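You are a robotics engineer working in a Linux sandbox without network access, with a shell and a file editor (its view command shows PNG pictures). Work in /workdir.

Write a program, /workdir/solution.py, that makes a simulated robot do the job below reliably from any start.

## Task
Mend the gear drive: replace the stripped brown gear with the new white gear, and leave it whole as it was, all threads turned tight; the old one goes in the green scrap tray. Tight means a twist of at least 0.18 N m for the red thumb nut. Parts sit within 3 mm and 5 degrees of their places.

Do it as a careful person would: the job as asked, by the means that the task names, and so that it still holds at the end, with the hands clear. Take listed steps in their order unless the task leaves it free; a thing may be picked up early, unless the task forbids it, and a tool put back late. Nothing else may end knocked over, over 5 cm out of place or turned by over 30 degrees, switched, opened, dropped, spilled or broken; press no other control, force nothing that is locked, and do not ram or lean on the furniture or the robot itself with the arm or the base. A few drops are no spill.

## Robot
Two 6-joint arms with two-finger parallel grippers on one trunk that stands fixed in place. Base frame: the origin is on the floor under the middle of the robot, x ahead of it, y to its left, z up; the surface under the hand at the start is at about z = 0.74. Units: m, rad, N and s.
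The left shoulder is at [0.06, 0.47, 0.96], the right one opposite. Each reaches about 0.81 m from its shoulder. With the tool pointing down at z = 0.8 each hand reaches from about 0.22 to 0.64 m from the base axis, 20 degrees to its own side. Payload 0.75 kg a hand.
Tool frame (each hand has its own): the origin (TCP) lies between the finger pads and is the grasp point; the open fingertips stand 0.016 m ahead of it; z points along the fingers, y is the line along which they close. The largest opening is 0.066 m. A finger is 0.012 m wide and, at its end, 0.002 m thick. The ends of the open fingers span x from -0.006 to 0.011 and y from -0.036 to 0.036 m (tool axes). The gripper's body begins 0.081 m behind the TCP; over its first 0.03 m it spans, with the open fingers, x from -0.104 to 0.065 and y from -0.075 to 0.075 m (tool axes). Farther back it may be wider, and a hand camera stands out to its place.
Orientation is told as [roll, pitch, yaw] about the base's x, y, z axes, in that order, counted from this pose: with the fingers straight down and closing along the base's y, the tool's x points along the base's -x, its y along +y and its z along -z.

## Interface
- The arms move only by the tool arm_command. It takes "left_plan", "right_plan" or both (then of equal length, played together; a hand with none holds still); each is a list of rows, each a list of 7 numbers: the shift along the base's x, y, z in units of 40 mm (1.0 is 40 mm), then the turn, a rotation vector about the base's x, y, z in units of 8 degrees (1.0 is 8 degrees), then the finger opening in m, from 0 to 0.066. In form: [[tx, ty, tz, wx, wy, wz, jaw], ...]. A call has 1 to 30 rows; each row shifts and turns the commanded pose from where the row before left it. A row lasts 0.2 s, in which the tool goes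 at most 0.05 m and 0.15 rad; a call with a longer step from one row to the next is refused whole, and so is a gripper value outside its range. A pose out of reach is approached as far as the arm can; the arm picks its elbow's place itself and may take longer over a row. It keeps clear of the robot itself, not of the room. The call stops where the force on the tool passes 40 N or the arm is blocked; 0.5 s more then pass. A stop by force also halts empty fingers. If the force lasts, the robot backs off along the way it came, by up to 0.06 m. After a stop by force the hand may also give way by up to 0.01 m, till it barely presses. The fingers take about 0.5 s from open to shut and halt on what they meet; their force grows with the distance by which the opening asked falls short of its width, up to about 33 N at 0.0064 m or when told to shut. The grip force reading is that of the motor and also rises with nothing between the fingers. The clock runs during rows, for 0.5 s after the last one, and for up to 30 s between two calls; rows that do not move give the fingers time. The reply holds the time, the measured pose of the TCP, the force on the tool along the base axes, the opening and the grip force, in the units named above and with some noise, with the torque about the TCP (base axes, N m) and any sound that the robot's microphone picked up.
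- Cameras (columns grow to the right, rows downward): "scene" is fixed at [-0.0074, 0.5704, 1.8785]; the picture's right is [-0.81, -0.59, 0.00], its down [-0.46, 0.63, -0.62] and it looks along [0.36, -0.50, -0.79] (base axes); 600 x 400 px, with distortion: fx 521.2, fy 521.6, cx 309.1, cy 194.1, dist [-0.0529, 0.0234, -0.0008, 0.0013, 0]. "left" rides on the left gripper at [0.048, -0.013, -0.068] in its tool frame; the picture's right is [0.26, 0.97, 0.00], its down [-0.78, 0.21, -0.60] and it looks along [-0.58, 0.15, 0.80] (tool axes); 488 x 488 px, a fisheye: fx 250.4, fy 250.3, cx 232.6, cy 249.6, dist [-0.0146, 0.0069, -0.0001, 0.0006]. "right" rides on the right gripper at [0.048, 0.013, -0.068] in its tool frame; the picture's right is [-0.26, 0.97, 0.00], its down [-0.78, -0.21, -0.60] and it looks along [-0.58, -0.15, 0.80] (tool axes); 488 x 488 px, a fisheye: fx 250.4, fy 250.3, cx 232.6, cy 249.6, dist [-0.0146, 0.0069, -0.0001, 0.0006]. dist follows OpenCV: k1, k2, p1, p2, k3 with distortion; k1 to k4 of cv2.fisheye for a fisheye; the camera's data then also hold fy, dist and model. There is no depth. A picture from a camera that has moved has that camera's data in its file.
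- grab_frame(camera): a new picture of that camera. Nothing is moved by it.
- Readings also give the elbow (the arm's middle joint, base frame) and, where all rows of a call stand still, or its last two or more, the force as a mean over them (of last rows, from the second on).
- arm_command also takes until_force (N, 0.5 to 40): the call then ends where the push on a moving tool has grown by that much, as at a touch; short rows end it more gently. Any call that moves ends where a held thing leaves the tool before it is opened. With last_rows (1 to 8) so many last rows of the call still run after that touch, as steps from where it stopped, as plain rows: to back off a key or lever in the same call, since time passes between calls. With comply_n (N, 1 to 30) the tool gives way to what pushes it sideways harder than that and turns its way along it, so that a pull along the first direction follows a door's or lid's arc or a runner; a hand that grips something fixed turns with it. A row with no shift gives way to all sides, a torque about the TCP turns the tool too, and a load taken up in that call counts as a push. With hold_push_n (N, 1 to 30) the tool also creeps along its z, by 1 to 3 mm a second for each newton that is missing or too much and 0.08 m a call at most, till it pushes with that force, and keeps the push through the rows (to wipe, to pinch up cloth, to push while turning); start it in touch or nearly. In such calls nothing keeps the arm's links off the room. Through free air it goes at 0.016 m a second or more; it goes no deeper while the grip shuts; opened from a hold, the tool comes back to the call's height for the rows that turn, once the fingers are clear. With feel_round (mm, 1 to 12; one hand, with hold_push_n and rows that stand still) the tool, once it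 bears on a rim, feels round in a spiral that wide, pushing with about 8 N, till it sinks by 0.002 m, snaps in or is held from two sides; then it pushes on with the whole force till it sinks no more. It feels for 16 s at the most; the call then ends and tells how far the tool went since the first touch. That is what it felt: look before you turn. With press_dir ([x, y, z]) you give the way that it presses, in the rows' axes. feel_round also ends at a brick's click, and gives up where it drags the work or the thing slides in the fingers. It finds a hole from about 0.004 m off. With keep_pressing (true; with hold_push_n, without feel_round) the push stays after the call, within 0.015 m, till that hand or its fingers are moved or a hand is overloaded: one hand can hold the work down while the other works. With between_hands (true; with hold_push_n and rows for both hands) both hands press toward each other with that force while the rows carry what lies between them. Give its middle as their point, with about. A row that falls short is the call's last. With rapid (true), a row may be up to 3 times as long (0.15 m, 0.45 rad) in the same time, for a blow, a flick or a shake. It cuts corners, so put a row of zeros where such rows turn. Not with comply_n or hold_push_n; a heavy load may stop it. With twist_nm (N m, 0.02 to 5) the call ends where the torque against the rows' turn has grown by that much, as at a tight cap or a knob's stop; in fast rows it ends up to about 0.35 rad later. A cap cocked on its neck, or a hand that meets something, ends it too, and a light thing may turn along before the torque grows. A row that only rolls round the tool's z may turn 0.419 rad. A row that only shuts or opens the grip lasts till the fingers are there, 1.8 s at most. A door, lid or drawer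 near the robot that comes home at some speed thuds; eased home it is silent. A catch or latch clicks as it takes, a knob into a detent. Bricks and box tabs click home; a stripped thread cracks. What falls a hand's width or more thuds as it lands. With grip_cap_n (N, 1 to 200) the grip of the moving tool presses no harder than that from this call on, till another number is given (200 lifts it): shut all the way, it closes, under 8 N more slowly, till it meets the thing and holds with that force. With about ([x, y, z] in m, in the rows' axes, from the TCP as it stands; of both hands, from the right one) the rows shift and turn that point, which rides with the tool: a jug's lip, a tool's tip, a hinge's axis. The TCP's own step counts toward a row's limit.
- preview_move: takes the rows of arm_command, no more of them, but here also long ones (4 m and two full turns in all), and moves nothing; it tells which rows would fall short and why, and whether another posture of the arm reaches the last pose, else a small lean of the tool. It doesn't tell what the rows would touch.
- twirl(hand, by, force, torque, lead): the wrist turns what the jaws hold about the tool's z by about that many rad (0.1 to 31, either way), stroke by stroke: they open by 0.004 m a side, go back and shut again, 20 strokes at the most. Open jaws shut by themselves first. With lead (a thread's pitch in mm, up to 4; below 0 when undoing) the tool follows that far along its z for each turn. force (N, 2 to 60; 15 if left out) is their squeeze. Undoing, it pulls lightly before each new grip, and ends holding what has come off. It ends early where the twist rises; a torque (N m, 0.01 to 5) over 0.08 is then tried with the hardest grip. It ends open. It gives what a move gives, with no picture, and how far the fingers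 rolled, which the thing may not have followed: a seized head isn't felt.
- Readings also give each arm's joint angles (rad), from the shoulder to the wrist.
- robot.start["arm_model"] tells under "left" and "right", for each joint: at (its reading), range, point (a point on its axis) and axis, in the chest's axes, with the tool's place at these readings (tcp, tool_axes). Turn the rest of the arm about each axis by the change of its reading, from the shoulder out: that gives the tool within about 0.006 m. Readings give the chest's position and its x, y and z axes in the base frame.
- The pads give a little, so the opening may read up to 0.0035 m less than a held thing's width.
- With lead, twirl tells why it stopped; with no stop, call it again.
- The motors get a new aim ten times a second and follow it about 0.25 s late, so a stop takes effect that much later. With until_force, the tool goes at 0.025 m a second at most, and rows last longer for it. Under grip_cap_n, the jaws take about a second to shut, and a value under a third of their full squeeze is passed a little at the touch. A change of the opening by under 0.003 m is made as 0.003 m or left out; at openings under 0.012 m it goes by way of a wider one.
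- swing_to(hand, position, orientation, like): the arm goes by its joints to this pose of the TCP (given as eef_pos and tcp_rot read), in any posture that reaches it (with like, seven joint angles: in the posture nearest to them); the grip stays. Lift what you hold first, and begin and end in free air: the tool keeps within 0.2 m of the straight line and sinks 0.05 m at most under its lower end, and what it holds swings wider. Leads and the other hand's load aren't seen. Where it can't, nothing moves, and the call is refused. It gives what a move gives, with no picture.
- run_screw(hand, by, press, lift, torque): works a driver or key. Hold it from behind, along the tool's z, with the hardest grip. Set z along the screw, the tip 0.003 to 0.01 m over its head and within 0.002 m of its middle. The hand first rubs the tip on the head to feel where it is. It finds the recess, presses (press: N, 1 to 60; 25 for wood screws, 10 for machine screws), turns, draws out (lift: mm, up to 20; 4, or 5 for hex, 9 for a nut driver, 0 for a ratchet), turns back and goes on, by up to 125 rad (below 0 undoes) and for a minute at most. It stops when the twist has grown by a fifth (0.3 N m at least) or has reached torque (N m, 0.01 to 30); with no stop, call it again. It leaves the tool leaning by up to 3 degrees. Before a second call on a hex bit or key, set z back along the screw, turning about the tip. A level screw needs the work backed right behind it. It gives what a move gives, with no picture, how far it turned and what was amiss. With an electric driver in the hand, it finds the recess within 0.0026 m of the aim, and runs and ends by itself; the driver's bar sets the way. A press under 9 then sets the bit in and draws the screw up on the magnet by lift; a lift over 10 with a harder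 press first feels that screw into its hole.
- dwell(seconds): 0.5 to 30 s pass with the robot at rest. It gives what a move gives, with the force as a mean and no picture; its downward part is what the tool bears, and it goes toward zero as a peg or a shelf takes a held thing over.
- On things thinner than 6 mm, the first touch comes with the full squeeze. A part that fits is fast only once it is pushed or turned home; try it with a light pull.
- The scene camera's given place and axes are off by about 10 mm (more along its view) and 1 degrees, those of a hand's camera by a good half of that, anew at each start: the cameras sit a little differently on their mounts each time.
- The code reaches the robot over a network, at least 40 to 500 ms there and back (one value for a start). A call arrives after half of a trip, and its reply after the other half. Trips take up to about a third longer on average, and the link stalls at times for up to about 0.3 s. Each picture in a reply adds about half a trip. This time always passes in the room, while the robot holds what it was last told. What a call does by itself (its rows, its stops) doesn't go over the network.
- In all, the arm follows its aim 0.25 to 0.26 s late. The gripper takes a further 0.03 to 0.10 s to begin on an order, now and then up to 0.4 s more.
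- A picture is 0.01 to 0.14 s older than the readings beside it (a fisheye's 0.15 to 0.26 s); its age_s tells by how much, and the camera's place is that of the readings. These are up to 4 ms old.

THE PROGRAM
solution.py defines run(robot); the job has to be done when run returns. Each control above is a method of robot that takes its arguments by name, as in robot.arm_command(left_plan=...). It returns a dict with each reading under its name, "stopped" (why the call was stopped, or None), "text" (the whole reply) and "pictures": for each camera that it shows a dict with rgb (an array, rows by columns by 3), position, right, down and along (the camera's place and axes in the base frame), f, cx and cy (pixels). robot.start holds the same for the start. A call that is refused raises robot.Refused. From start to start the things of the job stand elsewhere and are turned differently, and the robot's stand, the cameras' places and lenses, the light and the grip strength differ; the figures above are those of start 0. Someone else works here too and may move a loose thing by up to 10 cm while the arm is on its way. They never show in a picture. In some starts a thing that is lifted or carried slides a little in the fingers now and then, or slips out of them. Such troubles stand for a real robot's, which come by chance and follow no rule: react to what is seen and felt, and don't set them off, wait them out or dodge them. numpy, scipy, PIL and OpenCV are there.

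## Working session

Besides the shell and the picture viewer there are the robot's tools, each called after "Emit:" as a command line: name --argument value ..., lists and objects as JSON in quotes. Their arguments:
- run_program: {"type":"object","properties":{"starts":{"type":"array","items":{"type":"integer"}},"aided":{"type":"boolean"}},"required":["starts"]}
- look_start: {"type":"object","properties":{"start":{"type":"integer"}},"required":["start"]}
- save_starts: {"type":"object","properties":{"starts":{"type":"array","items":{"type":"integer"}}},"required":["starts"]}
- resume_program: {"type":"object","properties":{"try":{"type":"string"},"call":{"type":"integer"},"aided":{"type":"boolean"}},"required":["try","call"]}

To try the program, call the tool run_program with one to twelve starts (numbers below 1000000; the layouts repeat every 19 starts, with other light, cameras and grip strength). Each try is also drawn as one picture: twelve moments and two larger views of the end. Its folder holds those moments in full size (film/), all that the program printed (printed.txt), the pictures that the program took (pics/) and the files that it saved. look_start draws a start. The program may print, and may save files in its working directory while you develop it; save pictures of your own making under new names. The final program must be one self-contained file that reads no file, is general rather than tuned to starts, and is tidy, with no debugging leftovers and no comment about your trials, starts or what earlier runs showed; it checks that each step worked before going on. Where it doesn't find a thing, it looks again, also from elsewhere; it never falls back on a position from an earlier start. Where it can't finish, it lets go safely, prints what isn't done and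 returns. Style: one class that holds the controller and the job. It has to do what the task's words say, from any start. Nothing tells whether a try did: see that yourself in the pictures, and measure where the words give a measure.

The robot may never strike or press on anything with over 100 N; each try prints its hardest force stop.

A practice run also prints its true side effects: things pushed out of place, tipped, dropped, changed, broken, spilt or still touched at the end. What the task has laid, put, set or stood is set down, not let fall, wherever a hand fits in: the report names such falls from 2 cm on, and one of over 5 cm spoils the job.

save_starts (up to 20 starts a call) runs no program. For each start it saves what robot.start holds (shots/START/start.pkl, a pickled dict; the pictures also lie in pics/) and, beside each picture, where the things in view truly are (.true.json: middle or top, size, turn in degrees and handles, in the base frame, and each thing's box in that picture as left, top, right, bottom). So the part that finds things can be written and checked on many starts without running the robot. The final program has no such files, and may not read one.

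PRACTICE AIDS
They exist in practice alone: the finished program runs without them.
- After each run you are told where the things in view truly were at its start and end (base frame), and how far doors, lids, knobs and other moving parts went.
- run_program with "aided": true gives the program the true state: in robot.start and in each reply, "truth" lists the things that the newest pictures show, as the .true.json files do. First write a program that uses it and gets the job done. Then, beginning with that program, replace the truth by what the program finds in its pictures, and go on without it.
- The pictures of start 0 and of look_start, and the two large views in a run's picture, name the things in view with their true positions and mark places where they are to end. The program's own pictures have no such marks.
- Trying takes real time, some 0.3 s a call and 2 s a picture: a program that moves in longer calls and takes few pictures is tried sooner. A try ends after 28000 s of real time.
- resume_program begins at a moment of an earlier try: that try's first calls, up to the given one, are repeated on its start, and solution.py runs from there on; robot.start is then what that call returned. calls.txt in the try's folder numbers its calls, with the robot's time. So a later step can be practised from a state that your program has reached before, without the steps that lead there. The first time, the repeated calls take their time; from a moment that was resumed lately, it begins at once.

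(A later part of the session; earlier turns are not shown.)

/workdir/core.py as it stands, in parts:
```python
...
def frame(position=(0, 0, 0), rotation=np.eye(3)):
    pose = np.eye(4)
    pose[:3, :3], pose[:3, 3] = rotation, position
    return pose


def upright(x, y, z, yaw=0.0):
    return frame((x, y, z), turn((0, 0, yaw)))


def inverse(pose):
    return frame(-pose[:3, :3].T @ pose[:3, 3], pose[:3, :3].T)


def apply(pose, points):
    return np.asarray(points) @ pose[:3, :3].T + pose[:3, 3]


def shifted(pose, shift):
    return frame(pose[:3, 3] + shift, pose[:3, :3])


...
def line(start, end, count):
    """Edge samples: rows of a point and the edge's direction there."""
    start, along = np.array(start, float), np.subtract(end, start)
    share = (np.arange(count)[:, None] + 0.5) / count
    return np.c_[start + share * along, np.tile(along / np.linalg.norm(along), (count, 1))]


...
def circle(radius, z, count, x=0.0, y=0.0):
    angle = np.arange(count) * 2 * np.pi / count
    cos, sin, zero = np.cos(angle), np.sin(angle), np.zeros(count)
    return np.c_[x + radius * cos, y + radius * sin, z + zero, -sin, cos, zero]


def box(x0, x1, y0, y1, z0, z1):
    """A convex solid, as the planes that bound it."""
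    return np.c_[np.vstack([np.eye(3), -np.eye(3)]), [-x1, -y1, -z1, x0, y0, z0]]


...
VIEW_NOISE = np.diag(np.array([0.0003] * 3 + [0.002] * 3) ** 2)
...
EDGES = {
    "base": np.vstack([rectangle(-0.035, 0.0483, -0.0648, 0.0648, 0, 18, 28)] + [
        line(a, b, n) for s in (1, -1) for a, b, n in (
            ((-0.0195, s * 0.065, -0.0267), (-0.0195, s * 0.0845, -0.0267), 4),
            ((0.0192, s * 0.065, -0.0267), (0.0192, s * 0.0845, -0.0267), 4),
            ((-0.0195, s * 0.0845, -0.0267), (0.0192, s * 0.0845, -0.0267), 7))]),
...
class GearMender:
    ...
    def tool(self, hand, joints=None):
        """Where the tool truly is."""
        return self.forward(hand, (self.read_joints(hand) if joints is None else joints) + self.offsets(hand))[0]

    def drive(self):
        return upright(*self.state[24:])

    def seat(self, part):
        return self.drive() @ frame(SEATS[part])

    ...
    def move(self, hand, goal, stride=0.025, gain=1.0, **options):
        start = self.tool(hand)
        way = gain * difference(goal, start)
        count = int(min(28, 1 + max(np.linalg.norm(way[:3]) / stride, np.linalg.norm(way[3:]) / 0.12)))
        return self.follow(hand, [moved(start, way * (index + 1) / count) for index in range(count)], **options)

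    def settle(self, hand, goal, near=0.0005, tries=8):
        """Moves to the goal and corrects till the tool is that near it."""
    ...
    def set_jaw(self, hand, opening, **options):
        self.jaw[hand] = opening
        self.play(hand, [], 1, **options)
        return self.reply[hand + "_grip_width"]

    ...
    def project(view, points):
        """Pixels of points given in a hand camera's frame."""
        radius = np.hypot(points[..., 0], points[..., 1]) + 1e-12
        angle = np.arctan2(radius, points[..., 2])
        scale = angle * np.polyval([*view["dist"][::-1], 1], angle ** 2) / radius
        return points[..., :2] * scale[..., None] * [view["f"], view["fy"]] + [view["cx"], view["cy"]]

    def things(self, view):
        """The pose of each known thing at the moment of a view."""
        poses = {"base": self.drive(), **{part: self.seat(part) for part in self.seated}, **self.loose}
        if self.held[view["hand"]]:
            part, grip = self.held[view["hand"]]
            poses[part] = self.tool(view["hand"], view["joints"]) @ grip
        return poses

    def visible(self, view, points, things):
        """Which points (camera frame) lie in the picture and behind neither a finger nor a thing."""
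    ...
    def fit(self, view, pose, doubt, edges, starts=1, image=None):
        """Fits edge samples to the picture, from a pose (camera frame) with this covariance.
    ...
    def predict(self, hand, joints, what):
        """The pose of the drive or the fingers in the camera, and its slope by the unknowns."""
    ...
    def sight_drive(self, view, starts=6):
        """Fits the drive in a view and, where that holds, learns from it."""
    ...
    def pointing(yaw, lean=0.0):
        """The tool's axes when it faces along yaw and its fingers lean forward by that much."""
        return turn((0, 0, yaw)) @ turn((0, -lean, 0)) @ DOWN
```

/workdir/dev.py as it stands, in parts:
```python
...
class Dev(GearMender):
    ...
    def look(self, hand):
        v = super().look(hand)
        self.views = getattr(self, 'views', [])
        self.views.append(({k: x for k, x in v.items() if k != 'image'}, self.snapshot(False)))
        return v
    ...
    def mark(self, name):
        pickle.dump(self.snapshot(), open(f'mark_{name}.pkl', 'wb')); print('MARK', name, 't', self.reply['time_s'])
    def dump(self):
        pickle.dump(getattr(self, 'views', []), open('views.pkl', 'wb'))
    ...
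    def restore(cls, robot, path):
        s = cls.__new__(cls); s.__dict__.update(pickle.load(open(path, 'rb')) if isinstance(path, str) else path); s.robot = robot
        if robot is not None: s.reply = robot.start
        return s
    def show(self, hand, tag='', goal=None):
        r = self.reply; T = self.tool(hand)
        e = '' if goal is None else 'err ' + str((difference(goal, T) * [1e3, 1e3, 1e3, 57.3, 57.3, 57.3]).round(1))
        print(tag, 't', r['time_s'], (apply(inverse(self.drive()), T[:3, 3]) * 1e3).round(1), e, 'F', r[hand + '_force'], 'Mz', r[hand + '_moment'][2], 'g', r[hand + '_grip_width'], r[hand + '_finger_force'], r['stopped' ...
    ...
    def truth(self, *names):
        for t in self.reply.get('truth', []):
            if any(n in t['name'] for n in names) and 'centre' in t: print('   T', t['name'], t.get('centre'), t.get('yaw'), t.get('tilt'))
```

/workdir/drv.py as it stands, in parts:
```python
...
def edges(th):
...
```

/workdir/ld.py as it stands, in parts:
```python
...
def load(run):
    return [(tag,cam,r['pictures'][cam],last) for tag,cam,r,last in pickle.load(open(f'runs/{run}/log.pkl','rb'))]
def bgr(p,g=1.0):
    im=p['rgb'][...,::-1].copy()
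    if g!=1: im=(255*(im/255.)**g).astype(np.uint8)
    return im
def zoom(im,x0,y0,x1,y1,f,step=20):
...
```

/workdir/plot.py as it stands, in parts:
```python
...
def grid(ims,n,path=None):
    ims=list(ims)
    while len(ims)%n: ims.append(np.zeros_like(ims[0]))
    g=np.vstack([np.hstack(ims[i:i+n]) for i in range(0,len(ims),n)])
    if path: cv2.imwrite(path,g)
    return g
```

```bash
cd /workdir && cat dev.py exp7.py exp6.py exp4.py; cat sheet.py marks.sh; ls; ls runs runs/009_start4
```

```text
import pickle, os, sys, time
np.set_printoptions(precision=4, suppress=True, linewidth=170)
class Dev(GearMender):
    def note(self, what, view, pose, edges, share, before=None):
        self.count = getattr(self, 'count', 0) + 1
        d = '' if before is None else (twist_of(inverse(before) @ pose) * [1e3, 1e3, 1e3, 57.3, 57.3, 57.3]).round(1)
        print(f'  fit {self.count} {what} n={len(edges)} share={share:.2f} {d}')
        if getattr(self, 'draw', True):
            im = cv2.resize(view['rgb'][..., ::-1], None, fx=2, fy=2, interpolation=cv2.INTER_CUBIC)
            for u in self.project(view, apply(pose, edges[:, :3])):
                cv2.circle(im, (int((2 * u[0] + .5) * 8), int((2 * u[1] + .5) * 8)), 8, (0, 255, 0), -1, cv2.LINE_AA, 3)
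            os.makedirs('fits', exist_ok=True); cv2.imwrite(f'fits/{self.count:03d}_{what}.jpg', im)
    def look(self, hand):
        v = super().look(hand)
        self.views = getattr(self, 'views', [])
        self.views.append(({k: x for k, x in v.items() if k != 'image'}, self.snapshot(False)))
        return v
    def snapshot(self, full=True):
        import copy
        keys = [k for k in self.__dict__ if k not in ('robot', 'views', 'reply') and (full or k != 'sightings')]
        d = copy.deepcopy({k: self.__dict__[k] for k in keys})
        d['reply'] = {k: x for k, x in self.reply.items() if k not in ('pictures', 'text')}
        return d
    def mark(self, name):
        pickle.dump(self.snapshot(), open(f'mark_{name}.pkl', 'wb')); print('MARK', name, 't', self.reply['time_s'])
    def dump(self):
        pickle.dump(getattr(self, 'views', []), open('views.pkl', 'wb'))
    @classmethod
    def restore(cls, robot, path):
        s = cls.__new__(cls); s.__dict__.update(pickle.load(open(path, 'rb')) if isinstance(path, str) else path); s.robot = robot
        if robot is not None: s.reply = robot.start
        return s
    def show(self, hand, tag='', goal=None):
        r = self.reply; T = self.tool(hand)
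        e = '' if goal is None else 'err ' + str((difference(goal, T) * [1e3, 1e3, 1e3, 57.3, 57.3, 57.3]).round(1))
        print(tag, 't', r['time_s'], (apply(inverse(self.drive()), T[:3, 3]) * 1e3).round(1), e, 'F', r[hand + '_force'], 'Mz', r[hand + '_moment'][2], 'g', r[hand + '_grip_width'], r[hand + '_finger_force'], r['stopped'] or '')
    def said(self):
        known = ('time_s', 'left_', 'right_', 'chest', 'left joints', 'right joints')
        print('   said:', [l for l in self.reply['text'].split('\n') if not l.startswith(known)])
    def truth(self, *names):
        for t in self.reply.get('truth', []):
            if any(n in t['name'] for n in names) and 'centre' in t: print('   T', t['name'], t.get('centre'), t.get('yaw'), t.get('tilt'))
def run(robot):
    m = Dev.restore(robot, '/workdir/runs/008_start4/mark_nutoff.pkl')
    try: job(m, robot)
    finally: m.dump()
def setdown(m,h,goal,jaw):
    m.move(h,shifted(goal,(0,0,0.012)),stride=0.03); m.settle(h,shifted(goal,(0,0,0.008)),near=0.001); m.show(h,'over',goal); m.look(h)
    m.move(h,shifted(goal,(0,0,-0.006)),stride=0.004,until_force=6); m.said(); m.show(h,'down',goal)
    m.set_jaw(h,jaw); m.show(h,'open',goal)
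    m.move(h,shifted(goal,(0,0,0.05))); m.look(h)
def job(m, robot):
    h='right'
    grip=frame((0,0,0.0195),m.pointing(0.6))@frame((-0.0035,0,0))
    tz=m.drive()[2,3]-0.03
    goal=upright(0.36,-0.27,tz)@grip
    m.move(h,shifted(goal,(0,0,0.1)),stride=0.04)
    setdown(m,h,goal,0.045); m.truth('red thumb')
    m.loose['nut']=upright(0.36,-0.27,tz)
    grip=frame((0,0,0.043),m.pointing(np.pi/2))@frame((-0.0035,0,0))
    g=m.seat('bridge')@grip
    m.move(h,shifted(m.tool(h),(0,0,0.06)),stride=0.04)
    m.move(h,shifted(g,(0,0,0.05)),stride=0.04); m.sight_drive(m.look(h))
    m.move(h,g); m.settle(h,g); m.show(h,'bridge',g); m.set_jaw(h,0); m.show(h,'shut',g); m.look(h)
    for i in range(3):
        m.move(h,shifted(g,(0,0,0.012*(i+1))),stride=0.004); m.show(h,'lift',g); m.truth('bridge')
    m.look(h); m.seated.remove('bridge')
    m.move(h,shifted(g,(-0.07,0,0.036)))
    goal=upright(0.29,-0.25,tz)@grip
    m.move(h,shifted(goal,(0,0,0.066)),stride=0.04)
    setdown(m,h,goal,0.05); m.truth('bridge')
    m.loose['bridge']=upright(0.29,-0.25,tz)
    m.move(h,shifted(m.tool(h),(0,0,0.03)),stride=0.04); m.set_jaw(h,0.066)
    for d, yaw, lean in (((0,0,0.085),0.0,0.6), ((0,0,0.085),1.3,0.6), ((0,-0.02,0.085),0.6,0), ((0.01,0,0.085),-0.4,0)):
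        g = frame(apply(m.drive(), d), m.pointing(yaw, lean))
        m.move(h, g, stride=0.04); m.sight_drive(m.look(h))
    m.mark('open')
def run(robot):
    m = Dev.restore(robot, '/workdir/runs/006_start4/mark_nutoff.pkl')
    try: job(m, robot)
    finally: m.dump()
def job(m, robot):
    h='right'; t0=time.time()
    def at(yaw, z): return m.seat('nut') @ frame((0,0,0.0195+z), m.pointing(yaw)) @ frame((-0.0035,0,0))
    def arc(y0,y1,z0,z1,step,**kw):
        n=int(abs(y1-y0)/step)+1; P=[at(y0+(y1-y0)*(i+1)/n, z0+(z1-z0)*(i+1)/n) for i in range(n)]
        return m.follow(h,P,rest=1,rapid=True,**kw)
    z=0.0047; y=2.5
    q=m.read_joints(h); ya=y-(2.9-q[5]); yb=y+(q[5]+2.9); print(ya,yb)
    for i in range(8):
        arc(y,ya,z,z,0.42); m.show(h,'back',at(ya,z)); m.settle(h,at(ya,z),near=0.001); m.show(h,'ready',at(ya,z))
        m.set_jaw(h,0.0)
        arc(ya,yb,z,z+0.0009,0.3); y=yb; z+=0.0009; m.show(h,'turned',at(y,z)); m.look(h); m.truth('red thumb')
        z0=m.tool(h)[2,3]
        m.play(h,[np.array([0,0,0.008,0,0,0])],1); m.show(h,'pull'); 
        if m.tool(h)[2,3]-z0>0.003: print('off'); break
        m.play(h,[np.array([0,0,-0.008,0,0,0])],0)
        m.set_jaw(h,0.042)
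    print('real',time.time()-t0)
    m.move(h,at(y,0.035)); m.look(h); m.truth('red thumb')
    arc(y,0.6,0.035,0.035,0.3); m.look(h)
    m.seated.remove('nut')
    m.mark('nutoff')
def run(robot):
    m = Dev(robot)
    try: job(m, robot)
    finally: m.dump()
def truth(m,*names):
    for t in m.reply.get('truth',[]):
        if any(n in t['name'] for n in names): print('   T', t['name'], t.get('centre'), t.get('yaw'), t.get('tilt'))
def job(m, robot):
    for h in HANDS: print(m.calibrate_mount(m.view_of(h, robot.start['pictures'][h])))
    b = [t for t in robot.start['truth'] if t['name'] == 'blue bridge'][0]['centre']
    m.prior[24:26] = m.state[24:26] = b[:2]
    m.prior_weight[24,24]=m.prior_weight[25,25]=0.001**-2; m.prior_weight[27,27]=0.002**-2
    m.covariance=np.linalg.inv(np.linalg.inv(m.covariance)+np.diag(np.r_[np.zeros(24),1e6,1e6,0,1e5]))
    h = 'right'
    m.call('swing_to', hand='left', position=[0.28, 0.36, 1.0], orientation=[0, 0, 0])
    for d, yaw, lean in (((-0.02,-0.02,0.17),0.3,0), ((0,-0.02,0.12),1.2,0.0), ((0,0,0.09),0.0,0.4), ((0,0,0.09),1.2,0.45), ((0,-0.02,0.09),-0.6,0), ((0,-0.02,0.09),0.6,0)):
        g = frame(apply(m.drive(), d), m.pointing(yaw, lean))
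        m.move(h, g, stride=0.04); m.show(h, 'survey', g)
        m.sight_drive(m.look(h))
    print(m.state, np.sqrt(np.diag(m.covariance)))
    g = m.seat('nut') @ frame((0,0,0.0175), m.pointing(0.6))
    m.set_jaw(h, 0.042)
    for dz in (0.025, 0.0):
        gg = shifted(g, (0,0,dz))
        for i in range(5):
            m.move(h, gg, stride=0.01); m.show(h, 'nut', gg)
        m.sight_drive(m.look(h))
    m.settle(h, g); m.show(h,'nut',g)
    m.mark('atnut')
    for i in range(4):
        m.call('twirl', hand=h, by=-6.28, lead=-1.0); m.said(); m.show(h, 'twirl'); m.look(h); truth(m,'red thumb')
        if m.reply[h+'_finger_force']>3: break
    m.mark('nutoff')
import sys,pickle,cv2,numpy as np
from plot import grid
from ld import bgr,zoom
# sheet.py run idx,idx,... [x0,y0,x1,y1] [zoom] [cols] [gamma]
V=pickle.load(open(f'runs/{sys.argv[1]}/views.pkl','rb')); print(len(V),'views')
ix=[int(i) for i in sys.argv[2].split(',')] if sys.argv[2]!='all' else range(len(V))
b=[int(i) for i in sys.argv[3].split(',')] if len(sys.argv)>3 else [40,0,440,360]
f=float(sys.argv[4]) if len(sys.argv)>4 else 1; n=int(sys.argv[5]) if len(sys.argv)>5 else 4; g=float(sys.argv[6]) if len(sys.argv)>6 else 0.8
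ims=[]
for i in ix:
    im=zoom(bgr(V[i][0],g),*b,f,step=20 if f>=2 else 0); cv2.putText(im,str(i),(25,35),0,0.7,(255,0,255),2); ims.append(im)
grid(ims,n,'v/a.png')
#!/bin/bash
# prints the call number for each mark of a run
r=${1:-$(ls runs | tail -1)}
grep '^MARK' runs/$r/printed.txt | while read a n b t; do echo "$r $n t=$t call $(awk -v t=$t '$2<=t+0.001{c=$1} END{print c}' runs/$r/calls.txt)"; done
an2.py
an3.py
an4.py
core.py
dev.py
drv.pkl
drv.py
err.py
exp1.py
exp2.py
exp3.py
exp4.py
exp5.py
exp6.py
exp7.py
fing.pkl
fing.py
fing2.py
fing3.py
kin.py
ld.py
lib0.py
marks.sh
pics
plot.py
runs
sheet.py
shots
solution.py
start0
t1.py
v
vis0.py
runs:
002_start0
003_start0
003_start1
004_start1
004_start8
005_start4
006_start4
007_start4
008_start4
009_start4

runs/009_start4:
calls.txt
film
film.png
fits
mark_open.pkl
pics
printed.txt
solution.py
views.pkl
```

```bash
cd /workdir && python sheet.py 009_start4 7,8,9,10 60,40,400,340 2 2 0.7 && cat shots/4/*.true.json | head -120; cat ld.py plot.py
```

```text
11 views
import pickle, numpy as np, cv2
def load(run):
    return [(tag,cam,r['pictures'][cam],last) for tag,cam,r,last in pickle.load(open(f'runs/{run}/log.pkl','rb'))]
def bgr(p,g=1.0):
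    im=p['rgb'][...,::-1].copy()
    if g!=1: im=(255*(im/255.)**g).astype(np.uint8)
    return im
def zoom(im,x0,y0,x1,y1,f,step=20):
    c=cv2.resize(im[y0:y1,x0:x1],None,fx=f,fy=f,interpolation=cv2.INTER_CUBIC)
    if step:
        for x in range((x0+step-1)//step*step,x1,step):
            X=int((x-x0+.5)*f); cv2.line(c,(X,0),(X,6),(0,255,255)); cv2.putText(c,str(x),(X-10,16),0,0.35,(0,255,255),1,cv2.LINE_AA)
        for y in range((y0+step-1)//step*step,y1,step):
            Y=int((y-y0+.5)*f); cv2.line(c,(0,Y),(6,Y),(0,255,255)); cv2.putText(c,str(y),(8,Y+4),0,0.35,(0,255,255),1,cv2.LINE_AA)
    return c
import cv2, numpy as np
COL=[(200,60,0),(0,0,220),(0,150,0),(150,0,150),(0,150,150),(0,0,0)]
def panel(series,title='',w=300,h=220,xs=None,dots=False):
    im=np.full((h,w,3),255,np.uint8)
    allv=np.concatenate([np.asarray(s,float) for s in series]); lo,hi=np.nanmin(allv),np.nanmax(allv)
    if hi-lo<1e-9: hi=lo+1
    Y=lambda v:(h-8-(np.asarray(v)-lo)/(hi-lo)*(h-30))
    if xs is None: xs=[np.arange(len(s)) for s in series]
    ax=np.concatenate(xs); x0,x1=ax.min(),ax.max()
    if lo<0<hi: cv2.line(im,(0,int(Y(0))),(w,int(Y(0))),(200,200,200))
    for s,x,c in zip(series,xs,COL*5):
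        p=np.c_[5+(np.asarray(x)-x0)/(x1-x0+1e-12)*(w-10),Y(s)].astype(np.int32)
        if not dots: cv2.polylines(im,[p],False,c,1,cv2.LINE_AA)
        for q in p: cv2.circle(im,tuple(int(v) for v in q),1,c,-1)
    cv2.putText(im,title,(3,12),0,0.4,(0,0,0),1,cv2.LINE_AA)
    cv2.putText(im,'%.4g'%hi,(3,26),0,0.35,(90,90,90),1,cv2.LINE_AA); cv2.putText(im,'%.4g'%lo,(3,h-3),0,0.35,(90,90,90),1,cv2.LINE_AA)
    cv2.rectangle(im,(0,0),(w-1,h-1),(150,150,150))
    return im
def grid(ims,n,path=None):
    ims=list(ims)
    while len(ims)%n: ims.append(np.zeros_like(ims[0]))
    g=np.vstack([np.hstack(ims[i:i+n]) for i in range(0,len(ims),n)])
    if path: cv2.imwrite(path,g)
    return gcat: 'shots/4/*.true.json': No such file or directory
```

View /workdir/v/a.png

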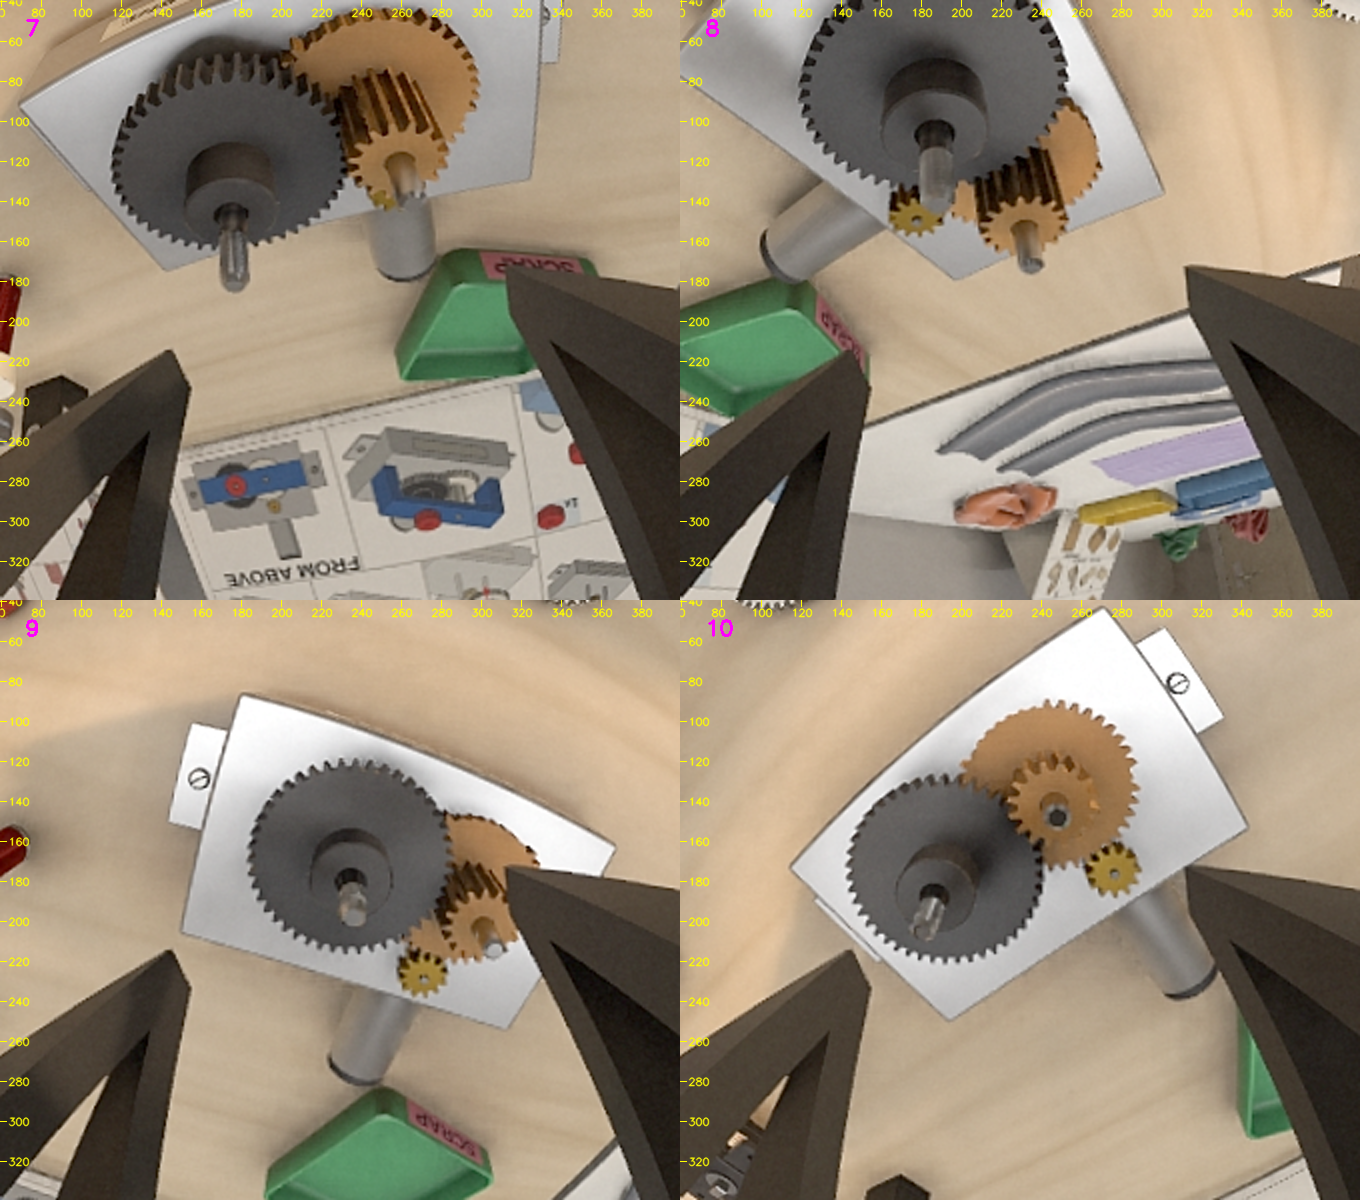

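```bash
cd /workdir && ls shots/4 shots/4/pics; python - <<'E'
import json,glob
for f in glob.glob('shots/4/pics/*scene*.true.json'):
    d=json.load(open(f))
    for t in (d if isinstance(d,list) else d.get('things',d)):
        print(t)
E
cat runs/009_start4/printed.txt | tail -30
```

```text
shots/4:
pics
start.pkl

shots/4/pics:
000_left.json
000_left.png
000_left.true.json
000_right.json
000_right.png
000_right.true.json
000_scene.json
000_scene.png
000_scene.true.json
{'name': 'new white gear', 'centre': [0.293, -0.083, 0.756], 'size': [0.049, 0.049, 0.033], 'yaw': -46.0, 'tilt': 0, 'foot_top_z': [0.74, 0.773], 'box': [236, 242, 264, 267]}
{'name': 'black output gear', 'centre': [0.424, -0.109, 0.787], 'size': [0.054, 0.054, 0.035], 'yaw': -90.0, 'tilt': 0, 'foot_top_z': [0.77, 0.805], 'box': [304, 235, 335, 254]}
{'name': 'blue bridge', 'centre': [0.424, -0.09, 0.791], 'size': [0.128, 0.03, 0.043], 'yaw': -90.0, 'tilt': 0, 'foot_top_z': [0.77, 0.813], 'box': [307, 208, 331, 266]}
{'name': 'red thumb nut', 'centre': [0.424, -0.109, 0.821], 'size': [0.026, 0.026, 0.016], 'yaw': -90.0, 'tilt': 0, 'foot_top_z': [0.813, 0.829], 'box': [313, 221, 326, 234]}
{'name': 'stripped brown gear', 'centre': [0.424, -0.071, 0.786], 'size': [0.049, 0.049, 0.033], 'yaw': -90.0, 'tilt': 0, 'foot_top_z': [0.77, 0.803], 'box': [305, 229, 330, 239]}
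{'name': 'scrap tray', 'top': [0.603, -0.028, 0.744], 'size': [0.089, 0.099], 'yaw': -112.0}
{'name': 'base servo', 'centre': [0.469, -0.35, 0.763], 'size': [0.104, 0.032, 0.047], 'yaw': -90.0, 'tilt': 0, 'foot_top_z': [0.74, 0.787], 'box': [353, 319, 381, 374]}
{'name': 'red magnet coil', 'centre': [0.469, -0.245, 0.766], 'size': [0.027, 0.027, 0.053], 'yaw': 90.0, 'tilt': 0, 'foot_top_z': [0.74, 0.793], 'box': [347, 283, 364, 315]}
{'name': 'shoulder servo', 'centre': [0.569, -0.3, 0.766], 'size': [0.036, 0.037, 0.052], 'yaw': -90.0, 'tilt': 0, 'foot_top_z': [0.74, 0.792], 'box': [410, 300, 436, 341]}
{'name': 'brass thumb nut', 'centre': [0.449, -0.455, 0.748], 'size': [0.026, 0.026, 0.016], 'yaw': 90.0, 'tilt': 0, 'foot_top_z': [0.74, 0.756]}
{'name': 'grey turntable', 'centre': [0.569, -0.385, 0.75], 'size': [0.055, 0.055, 0.021], 'yaw': -90.0, 'tilt': 0, 'foot_top_z': [0.74, 0.761], 'box': [417, 352, 456, 389]}
{'name': 'brass thumb nut', 'centre': [0.449, -0.52, 0.748], 'size': [0.026, 0.026, 0.016], 'yaw': 90.0, 'tilt': 0, 'foot_top_z': [0.74, 0.756]}
{'name': 'dark grey sock', 'centre': [0.502, 0.205, 0.744], 'corners': [[0.365, 0.253, 0.745], [0.373, 0.207, 0.745], [0.654, 0.204, 0.746], [0.63, 0.256, 0.747]], 'top_z': 0.752, 'own_corners': [[0.363, 0.25, 0.745], [0.491, 0.14, 0.745], [0.654, 0.204, 0.746], [0.63, 0.256, 0.747]], 'lies_open': 1.0, 'neck': [0.474, 0.212, 0.741], 'box': [278, 170, 362, 193]}
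{'name': 'green scrap tray', 'centre': [0.603, -0.028, 0.752], 'size': [0.095, 0.105, 0.024], 'yaw': -112.0, 'tilt': 0, 'foot_top_z': [0.74, 0.764], 'box': [372, 210, 430, 250]}
{'name': 'dark grey sock', 'centre': [0.502, 0.315, 0.744], 'corners': [[0.365, 0.363, 0.745], [0.373, 0.317, 0.745], [0.654, 0.314, 0.746], [0.63, 0.366, 0.747]], 'top_z': 0.752, 'own_corners': [[0.363, 0.36, 0.745], [0.491, 0.25, 0.745], [0.654, 0.314, 0.746], [0.63, 0.366, 0.747]], 'lies_open': 1.0, 'neck': [0.474, 0.322, 0.741], 'box': [277, 150, 365, 171]}
{'name': 'yellow link', 'centre': [0.449, -0.666, 0.758], 'size': [0.142, 0.029, 0.036], 'yaw': -90.0, 'tilt': 0, 'foot_top_z': [0.74, 0.776]}
over t 240.0 [ -59.5 -177.3   -3.3] err [-0.7  0.2 -7.2  0.2 -0.  -0.1] F [-4.3, -4.5, 1.9] Mz 0.07 g 0.0241 32.9 
   said: ["stopped in row 4 (right hand): the force on the tool changed by as much as was asked; the commanded pose now lies on the row's line, as far along as the tool got"]
down t 241.5 [ -59.4 -176.5   -9.9] err [-0.8 -0.6 -0.6  0.1  0.1 -0.1] F [0.8, 0.9, 1.8] Mz 0.02 g 0.0241 33.4 stopped in row 4 (right hand): the force on the tool changed by as much as was asked; the commanded pose now lies on the row's line, as far along as the tool got
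open t 242.5 [ -59.1 -177.    -9.9] err [-1.1 -0.1 -0.6  0.3  0.2 -0.3] F [0.7, 0.0, -0.2] Mz 0.05 g 0.0452 0.0 
   T red thumb nut [0.362, -0.269, 0.748] -71.0 0
  fit 9 drive n=187 share=0.87 [-0.3 -0.3  0.4  0.1 -0.4 -0.2]
bridge t 258.9 [ 1.2  5.7 43.9] err [-1.  -2.  -0.5 -0.4  0.3 -0.2] F [3.5, 2.5, -0.3] Mz -0.05 g 0.0452 0.1 
shut t 259.9 [-0.6  5.9 43.6] err [ 0.8 -2.1 -0.2 -0.2  0.1 -0.5] F [-0.3, 0.0, 0.3] Mz -0.16 g 0.0296 33.1 
lift t 261.5 [-1.   5.  53.3] err [ 1.2 -1.3 -9.8  0.  -0.1 -0.3] F [1.6, 4.2, -7.6] Mz -0.01 g 0.0296 32.4 
   T blue bridge [0.424, -0.091, 0.801] -90.0 0
lift t 263.3 [ 0.4  2.6 67.6] err [ -0.2   1.2 -24.2  -0.1  -0.1   0. ] F [2.6, 3.4, -6.2] Mz 0.05 g 0.0296 33.3 
   T blue bridge [0.425, -0.093, 0.815] -90.0 0
lift t 264.9 [ 0.5  1.1 79.7] err [ -0.4   2.7 -36.3   0.3   0.1   0.2] F [0.7, -0.8, -5.1] Mz 0.02 g 0.0296 33.3 
   T blue bridge [0.425, -0.095, 0.828] -90.0 1
over t 272.4 [-132.2 -154.9   21.1] err [-0.7 -0.4 -7.7 -0.1  0.   0. ] F [-2.7, -3.9, 0.9] Mz 0.07 g 0.0296 33.2 
   said: ["stopped in row 4 (right hand): the force on the tool changed by as much as was asked; the commanded pose now lies on the row's line, as far along as the tool got"]
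down t 273.9 [-132.5 -154.8   14.5] err [-0.4 -0.4 -1.  -0.1  0.1  0.1] F [-1.0, -0.8, -0.5] Mz 0.02 g 0.0296 33.4 stopped in row 4 (right hand): the force on the tool changed by as much as was asked; the commanded pose now lies on the row's line, as far along as the tool got
open t 274.9 [-133.  -154.4   14.5] err [ 0.1 -0.8 -1.1 -0.2  0.   0.1] F [0.0, 1.4, 0.2] Mz -0.07 g 0.0496 0.0 
   T blue bridge [0.292, -0.251, 0.761] -90.0 0
  fit 10 drive n=108 share=0.80 [ 0.1 -0.2  1.2 -0.1  0.  -0.1]
  fit 11 drive n=73 share=0.86 [0.2 0.3 0.4 0.4 0.2 0.1]
  fit 12 drive n=91 share=0.96 [-0.   0.3 -0.5 -0.   0.1 -0. ]
  fit 13 drive n=111 share=0.96 [-0.3  0.3 -0.5 -0.   0.2 -0. ]
MARK open t 290.9
```

```bash
cd /workdir && cat > off.py <<'E'
"""offline helpers"""
import pickle, numpy as np, cv2, os
exec(open('/workdir/core.py').read()); exec(open('/workdir/dev.py').read())
from plot import grid
from ld import bgr, zoom
def load(run):
    out=[]
    for v,s in pickle.load(open(f'/workdir/runs/{run}/views.pkl','rb')):
        v=dict(v); v['image']=cv2.GaussianBlur(v['rgb'].astype(np.float32),(0,0),0.6)
        m=Dev.__new__(Dev); m.__dict__.update(s); m.robot=None; m.sightings=[]; m.draw=False
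        out.append((m,v))
    return out
def ortho(m,v,pose,z,x0,x1,y0,y1,res=0.0001,g=0.7):
    """pose: thing in camera; image rows = -x.. cols = y"""
    X,Y=np.meshgrid(np.arange(x0,x1,res),np.arange(y0,y1,res),indexing='ij')
    P=apply(pose,np.stack([X,Y,np.full_like(X,z)],-1)); u=m.project(v,P).astype(np.float32)
    im=cv2.remap(bgr(v,g),u[...,0],u[...,1],cv2.INTER_CUBIC)
    for x in np.arange(np.ceil(x0*100)/100,x1,0.01):
        r=int((x-x0)/res); cv2.line(im,(0,r),(8,r),(0,255,255)); cv2.putText(im,'%d'%round(x*1e3),(10,r+4),0,0.35,(0,255,255),1,cv2.LINE_AA)
    for y in np.arange(np.ceil(y0*100)/100,y1,0.01):
        c=int((y-y0)/res); cv2.line(im,(c,0),(c,8),(0,255,255)); cv2.putText(im,'%d'%round(y*1e3),(c-8,20),0,0.35,(0,255,255),1,cv2.LINE_AA)
    return im
def overlay(m,v,pose,edges,box,f=4,g=0.7,col=(0,255,0)):
    im=zoom(bgr(v,g),*box,f,step=0)
    for u in m.project(v,apply(pose,edges[:,:3])):
        cv2.circle(im,(int(((u[0]-box[0]+.5)*f-.5)*8),int(((u[1]-box[1]+.5)*f-.5)*8)),8,col,-1,cv2.LINE_AA,3)
    return im
def drive_in(m,v):
    pose=m.predict(v['hand'],v['joints'],'drive')[0]
    E=EDGES['base'][:92]; things={n:pose@inverse(m.drive())@p for n,p in m.things(v).items()}
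    E=E[m.visible(v,apply(pose,E[:,:3]),things)]
    return m.fit(v,pose,4*VIEW_NOISE,E)[0]
def around(m,v,p,r):
    u=m.project(v,np.asarray(p)[None])[0].round().astype(int); u=np.clip(u,r,487-r); return [u[0]-r,u[1]-r,u[0]+r,u[1]+r]
E
cat > t2.py <<'E'
from off import *
V=load('009_start4')
ims=[]
Y=0.01875
E=np.vstack([circle(0.027,0.024,60,y=-Y),circle(0.027,0.016,60,y=-Y),circle(0.009,0.035,30,y=-Y),circle(0.009,0.024,30,y=-Y),circle(0.003,0.058,12,y=-Y),
  circle(0.0245,0.007,60,y=Y),circle(0.011,0.033,30,y=Y),circle(0.003,0.045,12,y=Y)])
for i in (7,8,9,10):
    m,v=V[i]; P=drive_in(m,v)
    ims.append(overlay(m,v,P,E,around(m,v,apply(P,(0,0,0.025)),105),3.3))
grid(ims,2,'v/a.png')
E
python t2.py
```

```text
(no output)
```

View /workdir/v/a.png

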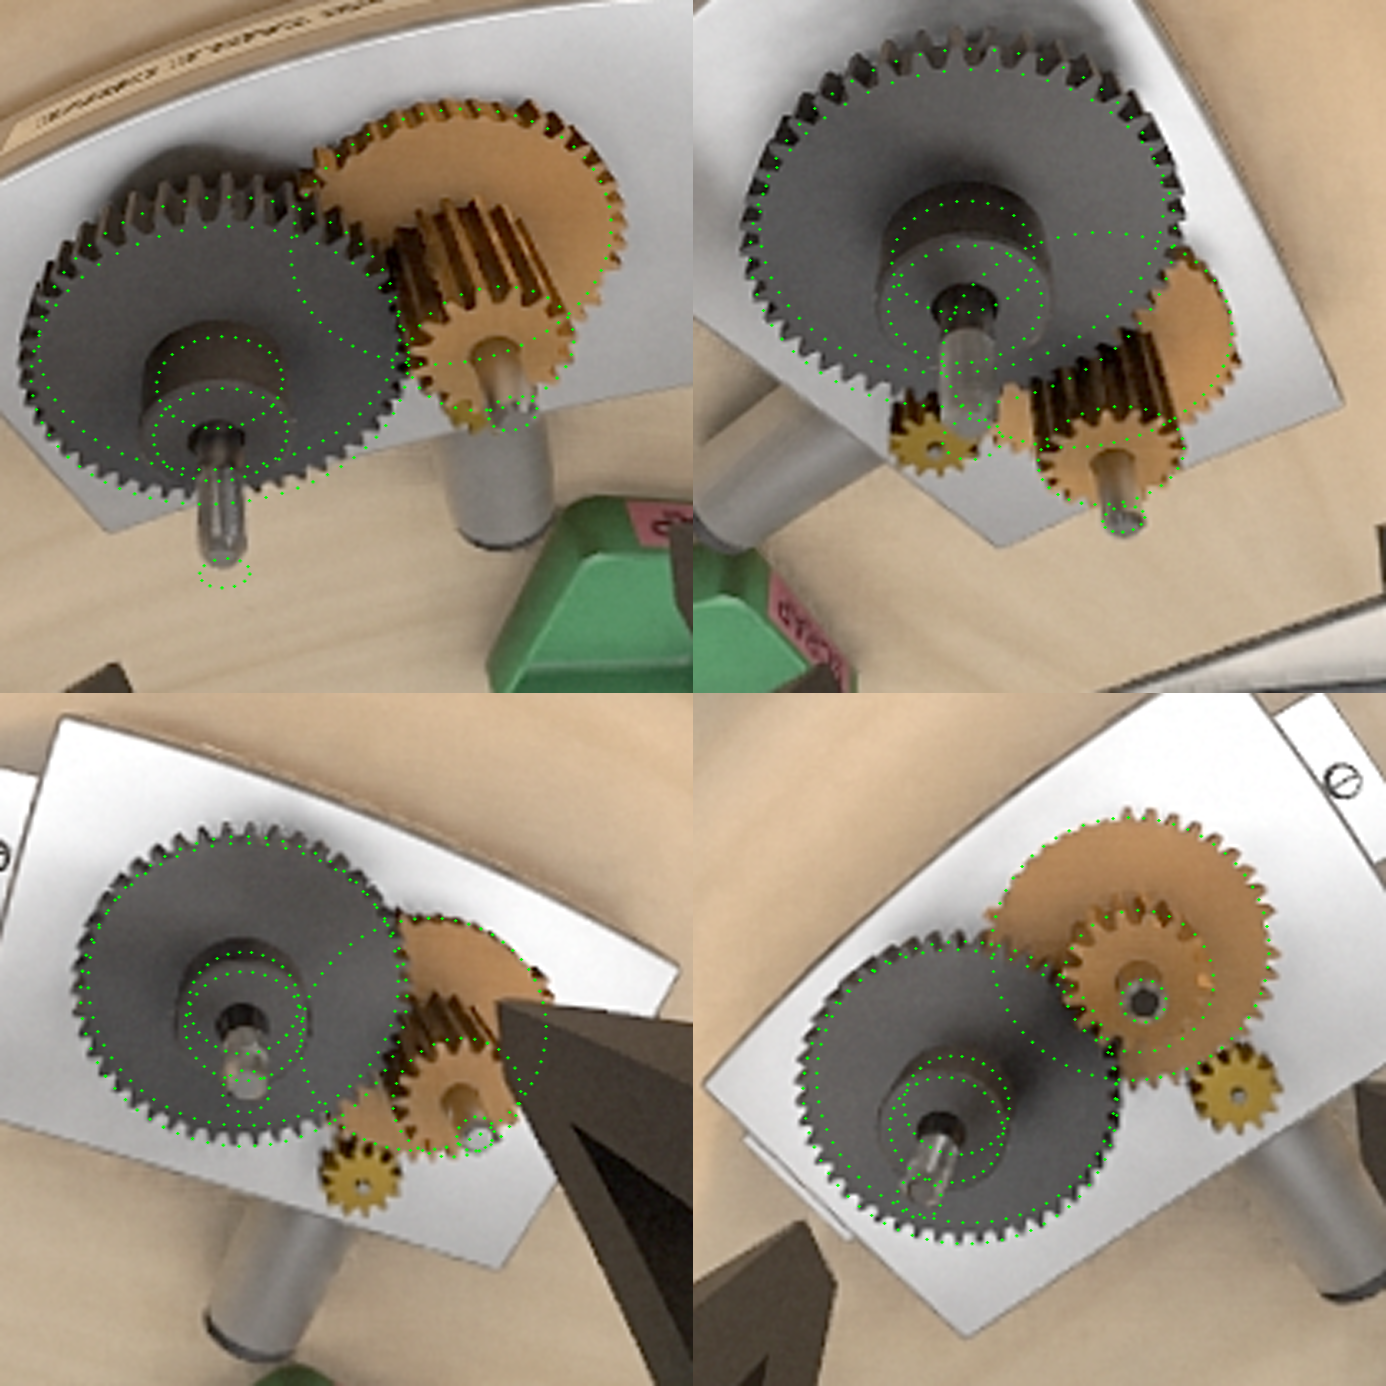

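```bash
cd /workdir && cat > lay.py <<'E'
import json,glob,numpy as np
def things(s):
    out={}
    for f in sorted(glob.glob(f'/workdir/shots/{s}/pics/*.true.json')):
        d=json.load(open(f))
        for t in d:
            if 'centre' in t: out[(t['name'],tuple(t['centre']))]=t
    return list(out.values())
if __name__=='__main__':
  for s in range(19):
    T={t['name']:t for t in things(s)}
    d=lambda p:'L%.3f R%.3f'%(np.hypot(p[0]-.06,p[1]-.47),np.hypot(p[0]-.06,p[1]+.47))
    w,t,b=T['new white gear']['centre'],T['green scrap tray'],T['blue bridge']['centre']
    print(s,'yb',b[1],'brown',d((b[0],b[1]+.019)),'| white',w[:2],d(w),'| tray',t['centre'][:2],t['yaw'],d(t['centre']))
E
python lay.py
```

```text
Traceback (most recent call last):
  File "/workdir/lay.py", line 13, in <module>
    w,t,b=T['new white gear']['centre'],T['green scrap tray'],T['blue bridge']['centre']
          ~^^^^^^^^^^^^^^^^^^
KeyError: 'new white gear'
```

```bash
cd /workdir && sed -i "s/w,t,b=T\['new white gear'\]\['centre'\],T\['green scrap tray'\],T\['blue bridge'\]\['centre'\]/N={'centre':[np.nan]*3,'yaw':0}; w,t,b=T.get('new white gear',N)['centre'],T.get('green scrap tray',N),T.get('blue bridge',N)['centre']/" lay.py && python lay.py
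```

```text
0 yb nan brown Lnan Rnan | white [nan, nan] Lnan Rnan | tray [nan, nan] 0 Lnan Rnan
1 yb nan brown Lnan Rnan | white [nan, nan] Lnan Rnan | tray [nan, nan] 0 Lnan Rnan
2 yb nan brown Lnan Rnan | white [nan, nan] Lnan Rnan | tray [nan, nan] 0 Lnan Rnan
3 yb nan brown Lnan Rnan | white [nan, nan] Lnan Rnan | tray [nan, nan] 0 Lnan Rnan
4 yb nan brown Lnan Rnan | white [nan, nan] Lnan Rnan | tray [nan, nan] 0 Lnan Rnan
5 yb nan brown Lnan Rnan | white [nan, nan] Lnan Rnan | tray [nan, nan] 0 Lnan Rnan
6 yb nan brown Lnan Rnan | white [nan, nan] Lnan Rnan | tray [nan, nan] 0 Lnan Rnan
7 yb nan brown Lnan Rnan | white [nan, nan] Lnan Rnan | tray [nan, nan] 0 Lnan Rnan
8 yb nan brown Lnan Rnan | white [nan, nan] Lnan Rnan | tray [nan, nan] 0 Lnan Rnan
9 yb nan brown Lnan Rnan | white [nan, nan] Lnan Rnan | tray [nan, nan] 0 Lnan Rnan
10 yb nan brown Lnan Rnan | white [nan, nan] Lnan Rnan | tray [nan, nan] 0 Lnan Rnan
11 yb nan brown Lnan Rnan | white [nan, nan] Lnan Rnan | tray [nan, nan] 0 Lnan Rnan
12 yb nan brown Lnan Rnan | white [nan, nan] Lnan Rnan | tray [nan, nan] 0 Lnan Rnan
13 yb nan brown Lnan Rnan | white [nan, nan] Lnan Rnan | tray [nan, nan] 0 Lnan Rnan
14 yb nan brown Lnan Rnan | white [nan, nan] Lnan Rnan | tray [nan, nan] 0 Lnan Rnan
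15 yb nan brown Lnan Rnan | white [nan, nan] Lnan Rnan | tray [nan, nan] 0 Lnan Rnan
16 yb nan brown Lnan Rnan | white [nan, nan] Lnan Rnan | tray [nan, nan] 0 Lnan Rnan
17 yb nan brown Lnan Rnan | white [nan, nan] Lnan Rnan | tray [nan, nan] 0 Lnan Rnan
18 yb nan brown Lnan Rnan | white [nan, nan] Lnan Rnan | tray [nan, nan] 0 Lnan Rnan
```

```bash
cd /workdir && head -c 400 shots/4/pics/000_scene.true.json; sed -i "s/for t in d:/for t in d['things']:/" lay.py && python lay.py
```

```text
{"time_s": 0.0, "things": [{"name": "new white gear", "centre": [0.293, -0.083, 0.756], "size": [0.049, 0.049, 0.033], "yaw": -46.0, "tilt": 0, "foot_top_z": [0.74, 0.773], "box": [236, 242, 264, 267]}, {"name": "black output gear", "centre": [0.424, -0.109, 0.787], "size": [0.054, 0.054, 0.035], "yaw": -90.0, "tilt": 0, "foot_top_z": [0.77, 0.805], "box": [304, 235, 335, 254]}, {"name": "blue bri0 yb -0.04 brown L0.611 R0.578 | white [0.363, 0.094] L0.483 R0.640 | tray [0.526, 0.101] 134.0 L0.594 R0.737
1 yb 0.01 brown L0.572 R0.618 | white [0.347, 0.169] L0.416 R0.700 | tray [0.556, 0.12] -115.0 L0.607 R0.771
2 yb -0.04 brown L0.611 R0.578 | white [0.309, 0.074] L0.468 R0.598 | tray [0.606, 0.029] -77.0 L0.702 R0.740
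3 yb -0.04 brown L0.611 R0.578 | white [0.308, 0.011] L0.522 R0.541 | tray [0.423, 0.106] 82.0 L0.514 R0.681
4 yb -0.09 brown L0.652 R0.540 | white [0.293, -0.083] L0.600 R0.452 | tray [0.603, -0.028] -112.0 L0.737 R0.700
5 yb -0.04 brown L0.611 R0.578 | white [0.314, 0.089] L0.458 R0.614 | tray [0.582, 0.076] -85.0 L0.654 R0.755
6 yb -0.09 brown L0.652 R0.540 | white [0.369, 0.038] L0.531 R0.595 | tray [0.561, 0.002] -75.0 L0.686 R0.688
7 yb -0.04 brown L0.611 R0.578 | white [0.321, -0.001] L0.538 R0.537 | tray [0.593, 0.038] -96.0 L0.686 R0.736
8 yb 0.01 brown L0.572 R0.618 | white [0.334, 0.119] L0.445 R0.650 | tray [0.536, 0.122] -90.0 L0.590 R0.760
9 yb -0.04 brown L0.611 R0.578 | white [0.312, -0.04] L0.569 R0.498 | tray [0.558, 0.062] 23.0 L0.644 R0.729
10 yb 0.01 brown L0.572 R0.618 | white [0.337, 0.142] L0.429 R0.672 | tray [0.554, 0.112] -105.0 L0.610 R0.763
11 yb -0.04 brown L0.611 R0.578 | white [0.329, -0.011] L0.551 R0.532 | tray [0.554, 0.086] 80.0 L0.626 R0.744
12 yb 0.06 brown L0.534 R0.659 | white [0.338, 0.193] L0.392 R0.719 | tray [0.576, 0.141] -94.0 L0.612 R0.800
13 yb 0.01 brown L0.572 R0.618 | white [0.326, 0.122] L0.438 R0.649 | tray [0.561, 0.121] -74.0 L0.611 R0.775
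14 yb -0.09 brown L0.652 R0.540 | white [0.374, 0.044] L0.529 R0.602 | tray [0.559, 0.029] -70.0 L0.666 R0.706
15 yb -0.04 brown L0.611 R0.578 | white [0.296, 0.025] L0.504 R0.548 | tray [0.603, 0.043] -118.0 L0.691 R0.747
16 yb 0.01 brown L0.572 R0.618 | white [0.335, 0.077] L0.480 R0.612 | tray [0.519, 0.137] -82.0 L0.567 R0.761
17 yb -0.04 brown L0.611 R0.578 | white [0.365, 0.104] L0.476 R0.650 | tray [0.605, 0.029] -71.0 L0.701 R0.739
18 yb 0.06 brown L0.534 R0.659 | white [0.299, 0.132] L0.414 R0.648 | tray [0.601, 0.132] -97.0 L0.638 R0.809
```

```bash
cd /workdir && cat > exp8.py <<'E'
def run(robot):
    m = Dev.restore(robot, '/workdir/runs/009_start4/mark_open.pkl')
    try: job(m, robot)
    finally: m.dump()
def setdown(m,h,goal,jaw):
    m.move(h,shifted(goal,(0,0,0.012)),stride=0.03); m.settle(h,shifted(goal,(0,0,0.008)),near=0.001); m.show(h,'over',goal); m.look(h)
    m.move(h,shifted(goal,(0,0,-0.008)),stride=0.004,until_force=6); m.show(h,'down',goal)
    m.set_jaw(h,jaw); m.show(h,'open',goal)
    m.move(h,shifted(goal,(0,0,0.05))); m.look(h)
def pull(m,h,g,name,n=4,d=0.016):
    for i in range(n):
        m.move(h,shifted(g,(0,0,d*(i+1))),stride=0.004); m.show(h,'lift',g); m.look(h); m.truth(name)
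def job(m, robot):
    h='right'; tz=m.drive()[2,3]-0.03
    m.set_jaw(h,0.04)
    grip=frame((0,0,0.041),m.pointing(np.pi/2))@frame((-0.0035,0,0))
    g=m.seat('black')@grip
    m.move(h,shifted(g,(0,0,0.04)),stride=0.04); m.sight_drive(m.look(h))
    m.move(h,g); m.settle(h,g); m.show(h,'black',g); m.set_jaw(h,0); m.show(h,'shut',g); m.look(h)
    pull(m,h,g,'black')
    m.seated.remove('black')
    m.move(h,shifted(g,(-0.085,-0.03,0.064)),stride=0.04)
    goal=upright(0.30,-0.15,tz)@upright(0,0,0,-0.6)@grip
    m.move(h,shifted(goal,(0,0,0.04)),stride=0.04)
    setdown(m,h,goal,0.045); m.truth('black'); m.loose['black']=upright(0.30,-0.15,tz)
    for d, yaw, lean in (((0.30,-0.15,tz+0.075),0.0,0.6),((0.30,-0.15,tz+0.075),1.2,0.7)):
        m.move(h, frame(d, m.pointing(yaw, lean)), stride=0.04); m.look(h)
    m.move(h,shifted(m.tool(h),(0,0,0.05)),stride=0.04)
    grip=frame((0,0,0.030),m.pointing(np.pi/2,0.0))@frame((-0.0035,0,0))
    g=m.seat('brown')@grip
    m.move(h,shifted(g,(0,0,0.05)),stride=0.04); m.sight_drive(m.look(h))
    m.set_jaw(h,0.04)
    m.move(h,g); m.settle(h,g); m.show(h,'brown',g); m.set_jaw(h,0); m.show(h,'shut',g); m.look(h)
    pull(m,h,g,'brown',4,0.015); m.seated.remove('brown')
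    m.mark('brownup')
    R=m.pointing(0.68,0.55); p=np.array([0.593,-0.036,tz+0.004])
    gear=frame(p,R@grip[:3,:3].T); low=apply(gear,circle(0.0245,0,36)[:,:3])[:,2].min()
    goal=shifted(gear,(0,0,p[2]-low))@grip
    m.move(h,shifted(goal,(-0.02,-0.02,0.06)),stride=0.04); m.show(h,'tray',goal); m.look(h)
    setdown(m,h,goal,0.04); m.truth('brown','tray')
    for d, yaw, lean in (((0,0,0.1),0.0,0.6), ((0,0,0.085),1.3,0.6), ((0.0,0,0.085),0.4,0)):
        g = frame(apply(m.drive(), d), m.pointing(yaw, lean))
        m.move(h, g, stride=0.04); m.sight_drive(m.look(h))
    m.set_jaw(h,0.066)
    m.move(h,frame((0.293,-0.083,tz+0.12),m.pointing(0.9)),stride=0.04); m.look(h)
    for yaw, lean in ((0.0,0.6),(0.8,0.6),(0.9,0)):
        m.move(h, frame((0.293,-0.083,tz+0.075), m.pointing(yaw, lean)), stride=0.04); m.look(h); m.truth('white')
    m.mark('empty')
E
cat core.py dev.py exp8.py > solution.py
```

```text
(no output)
```

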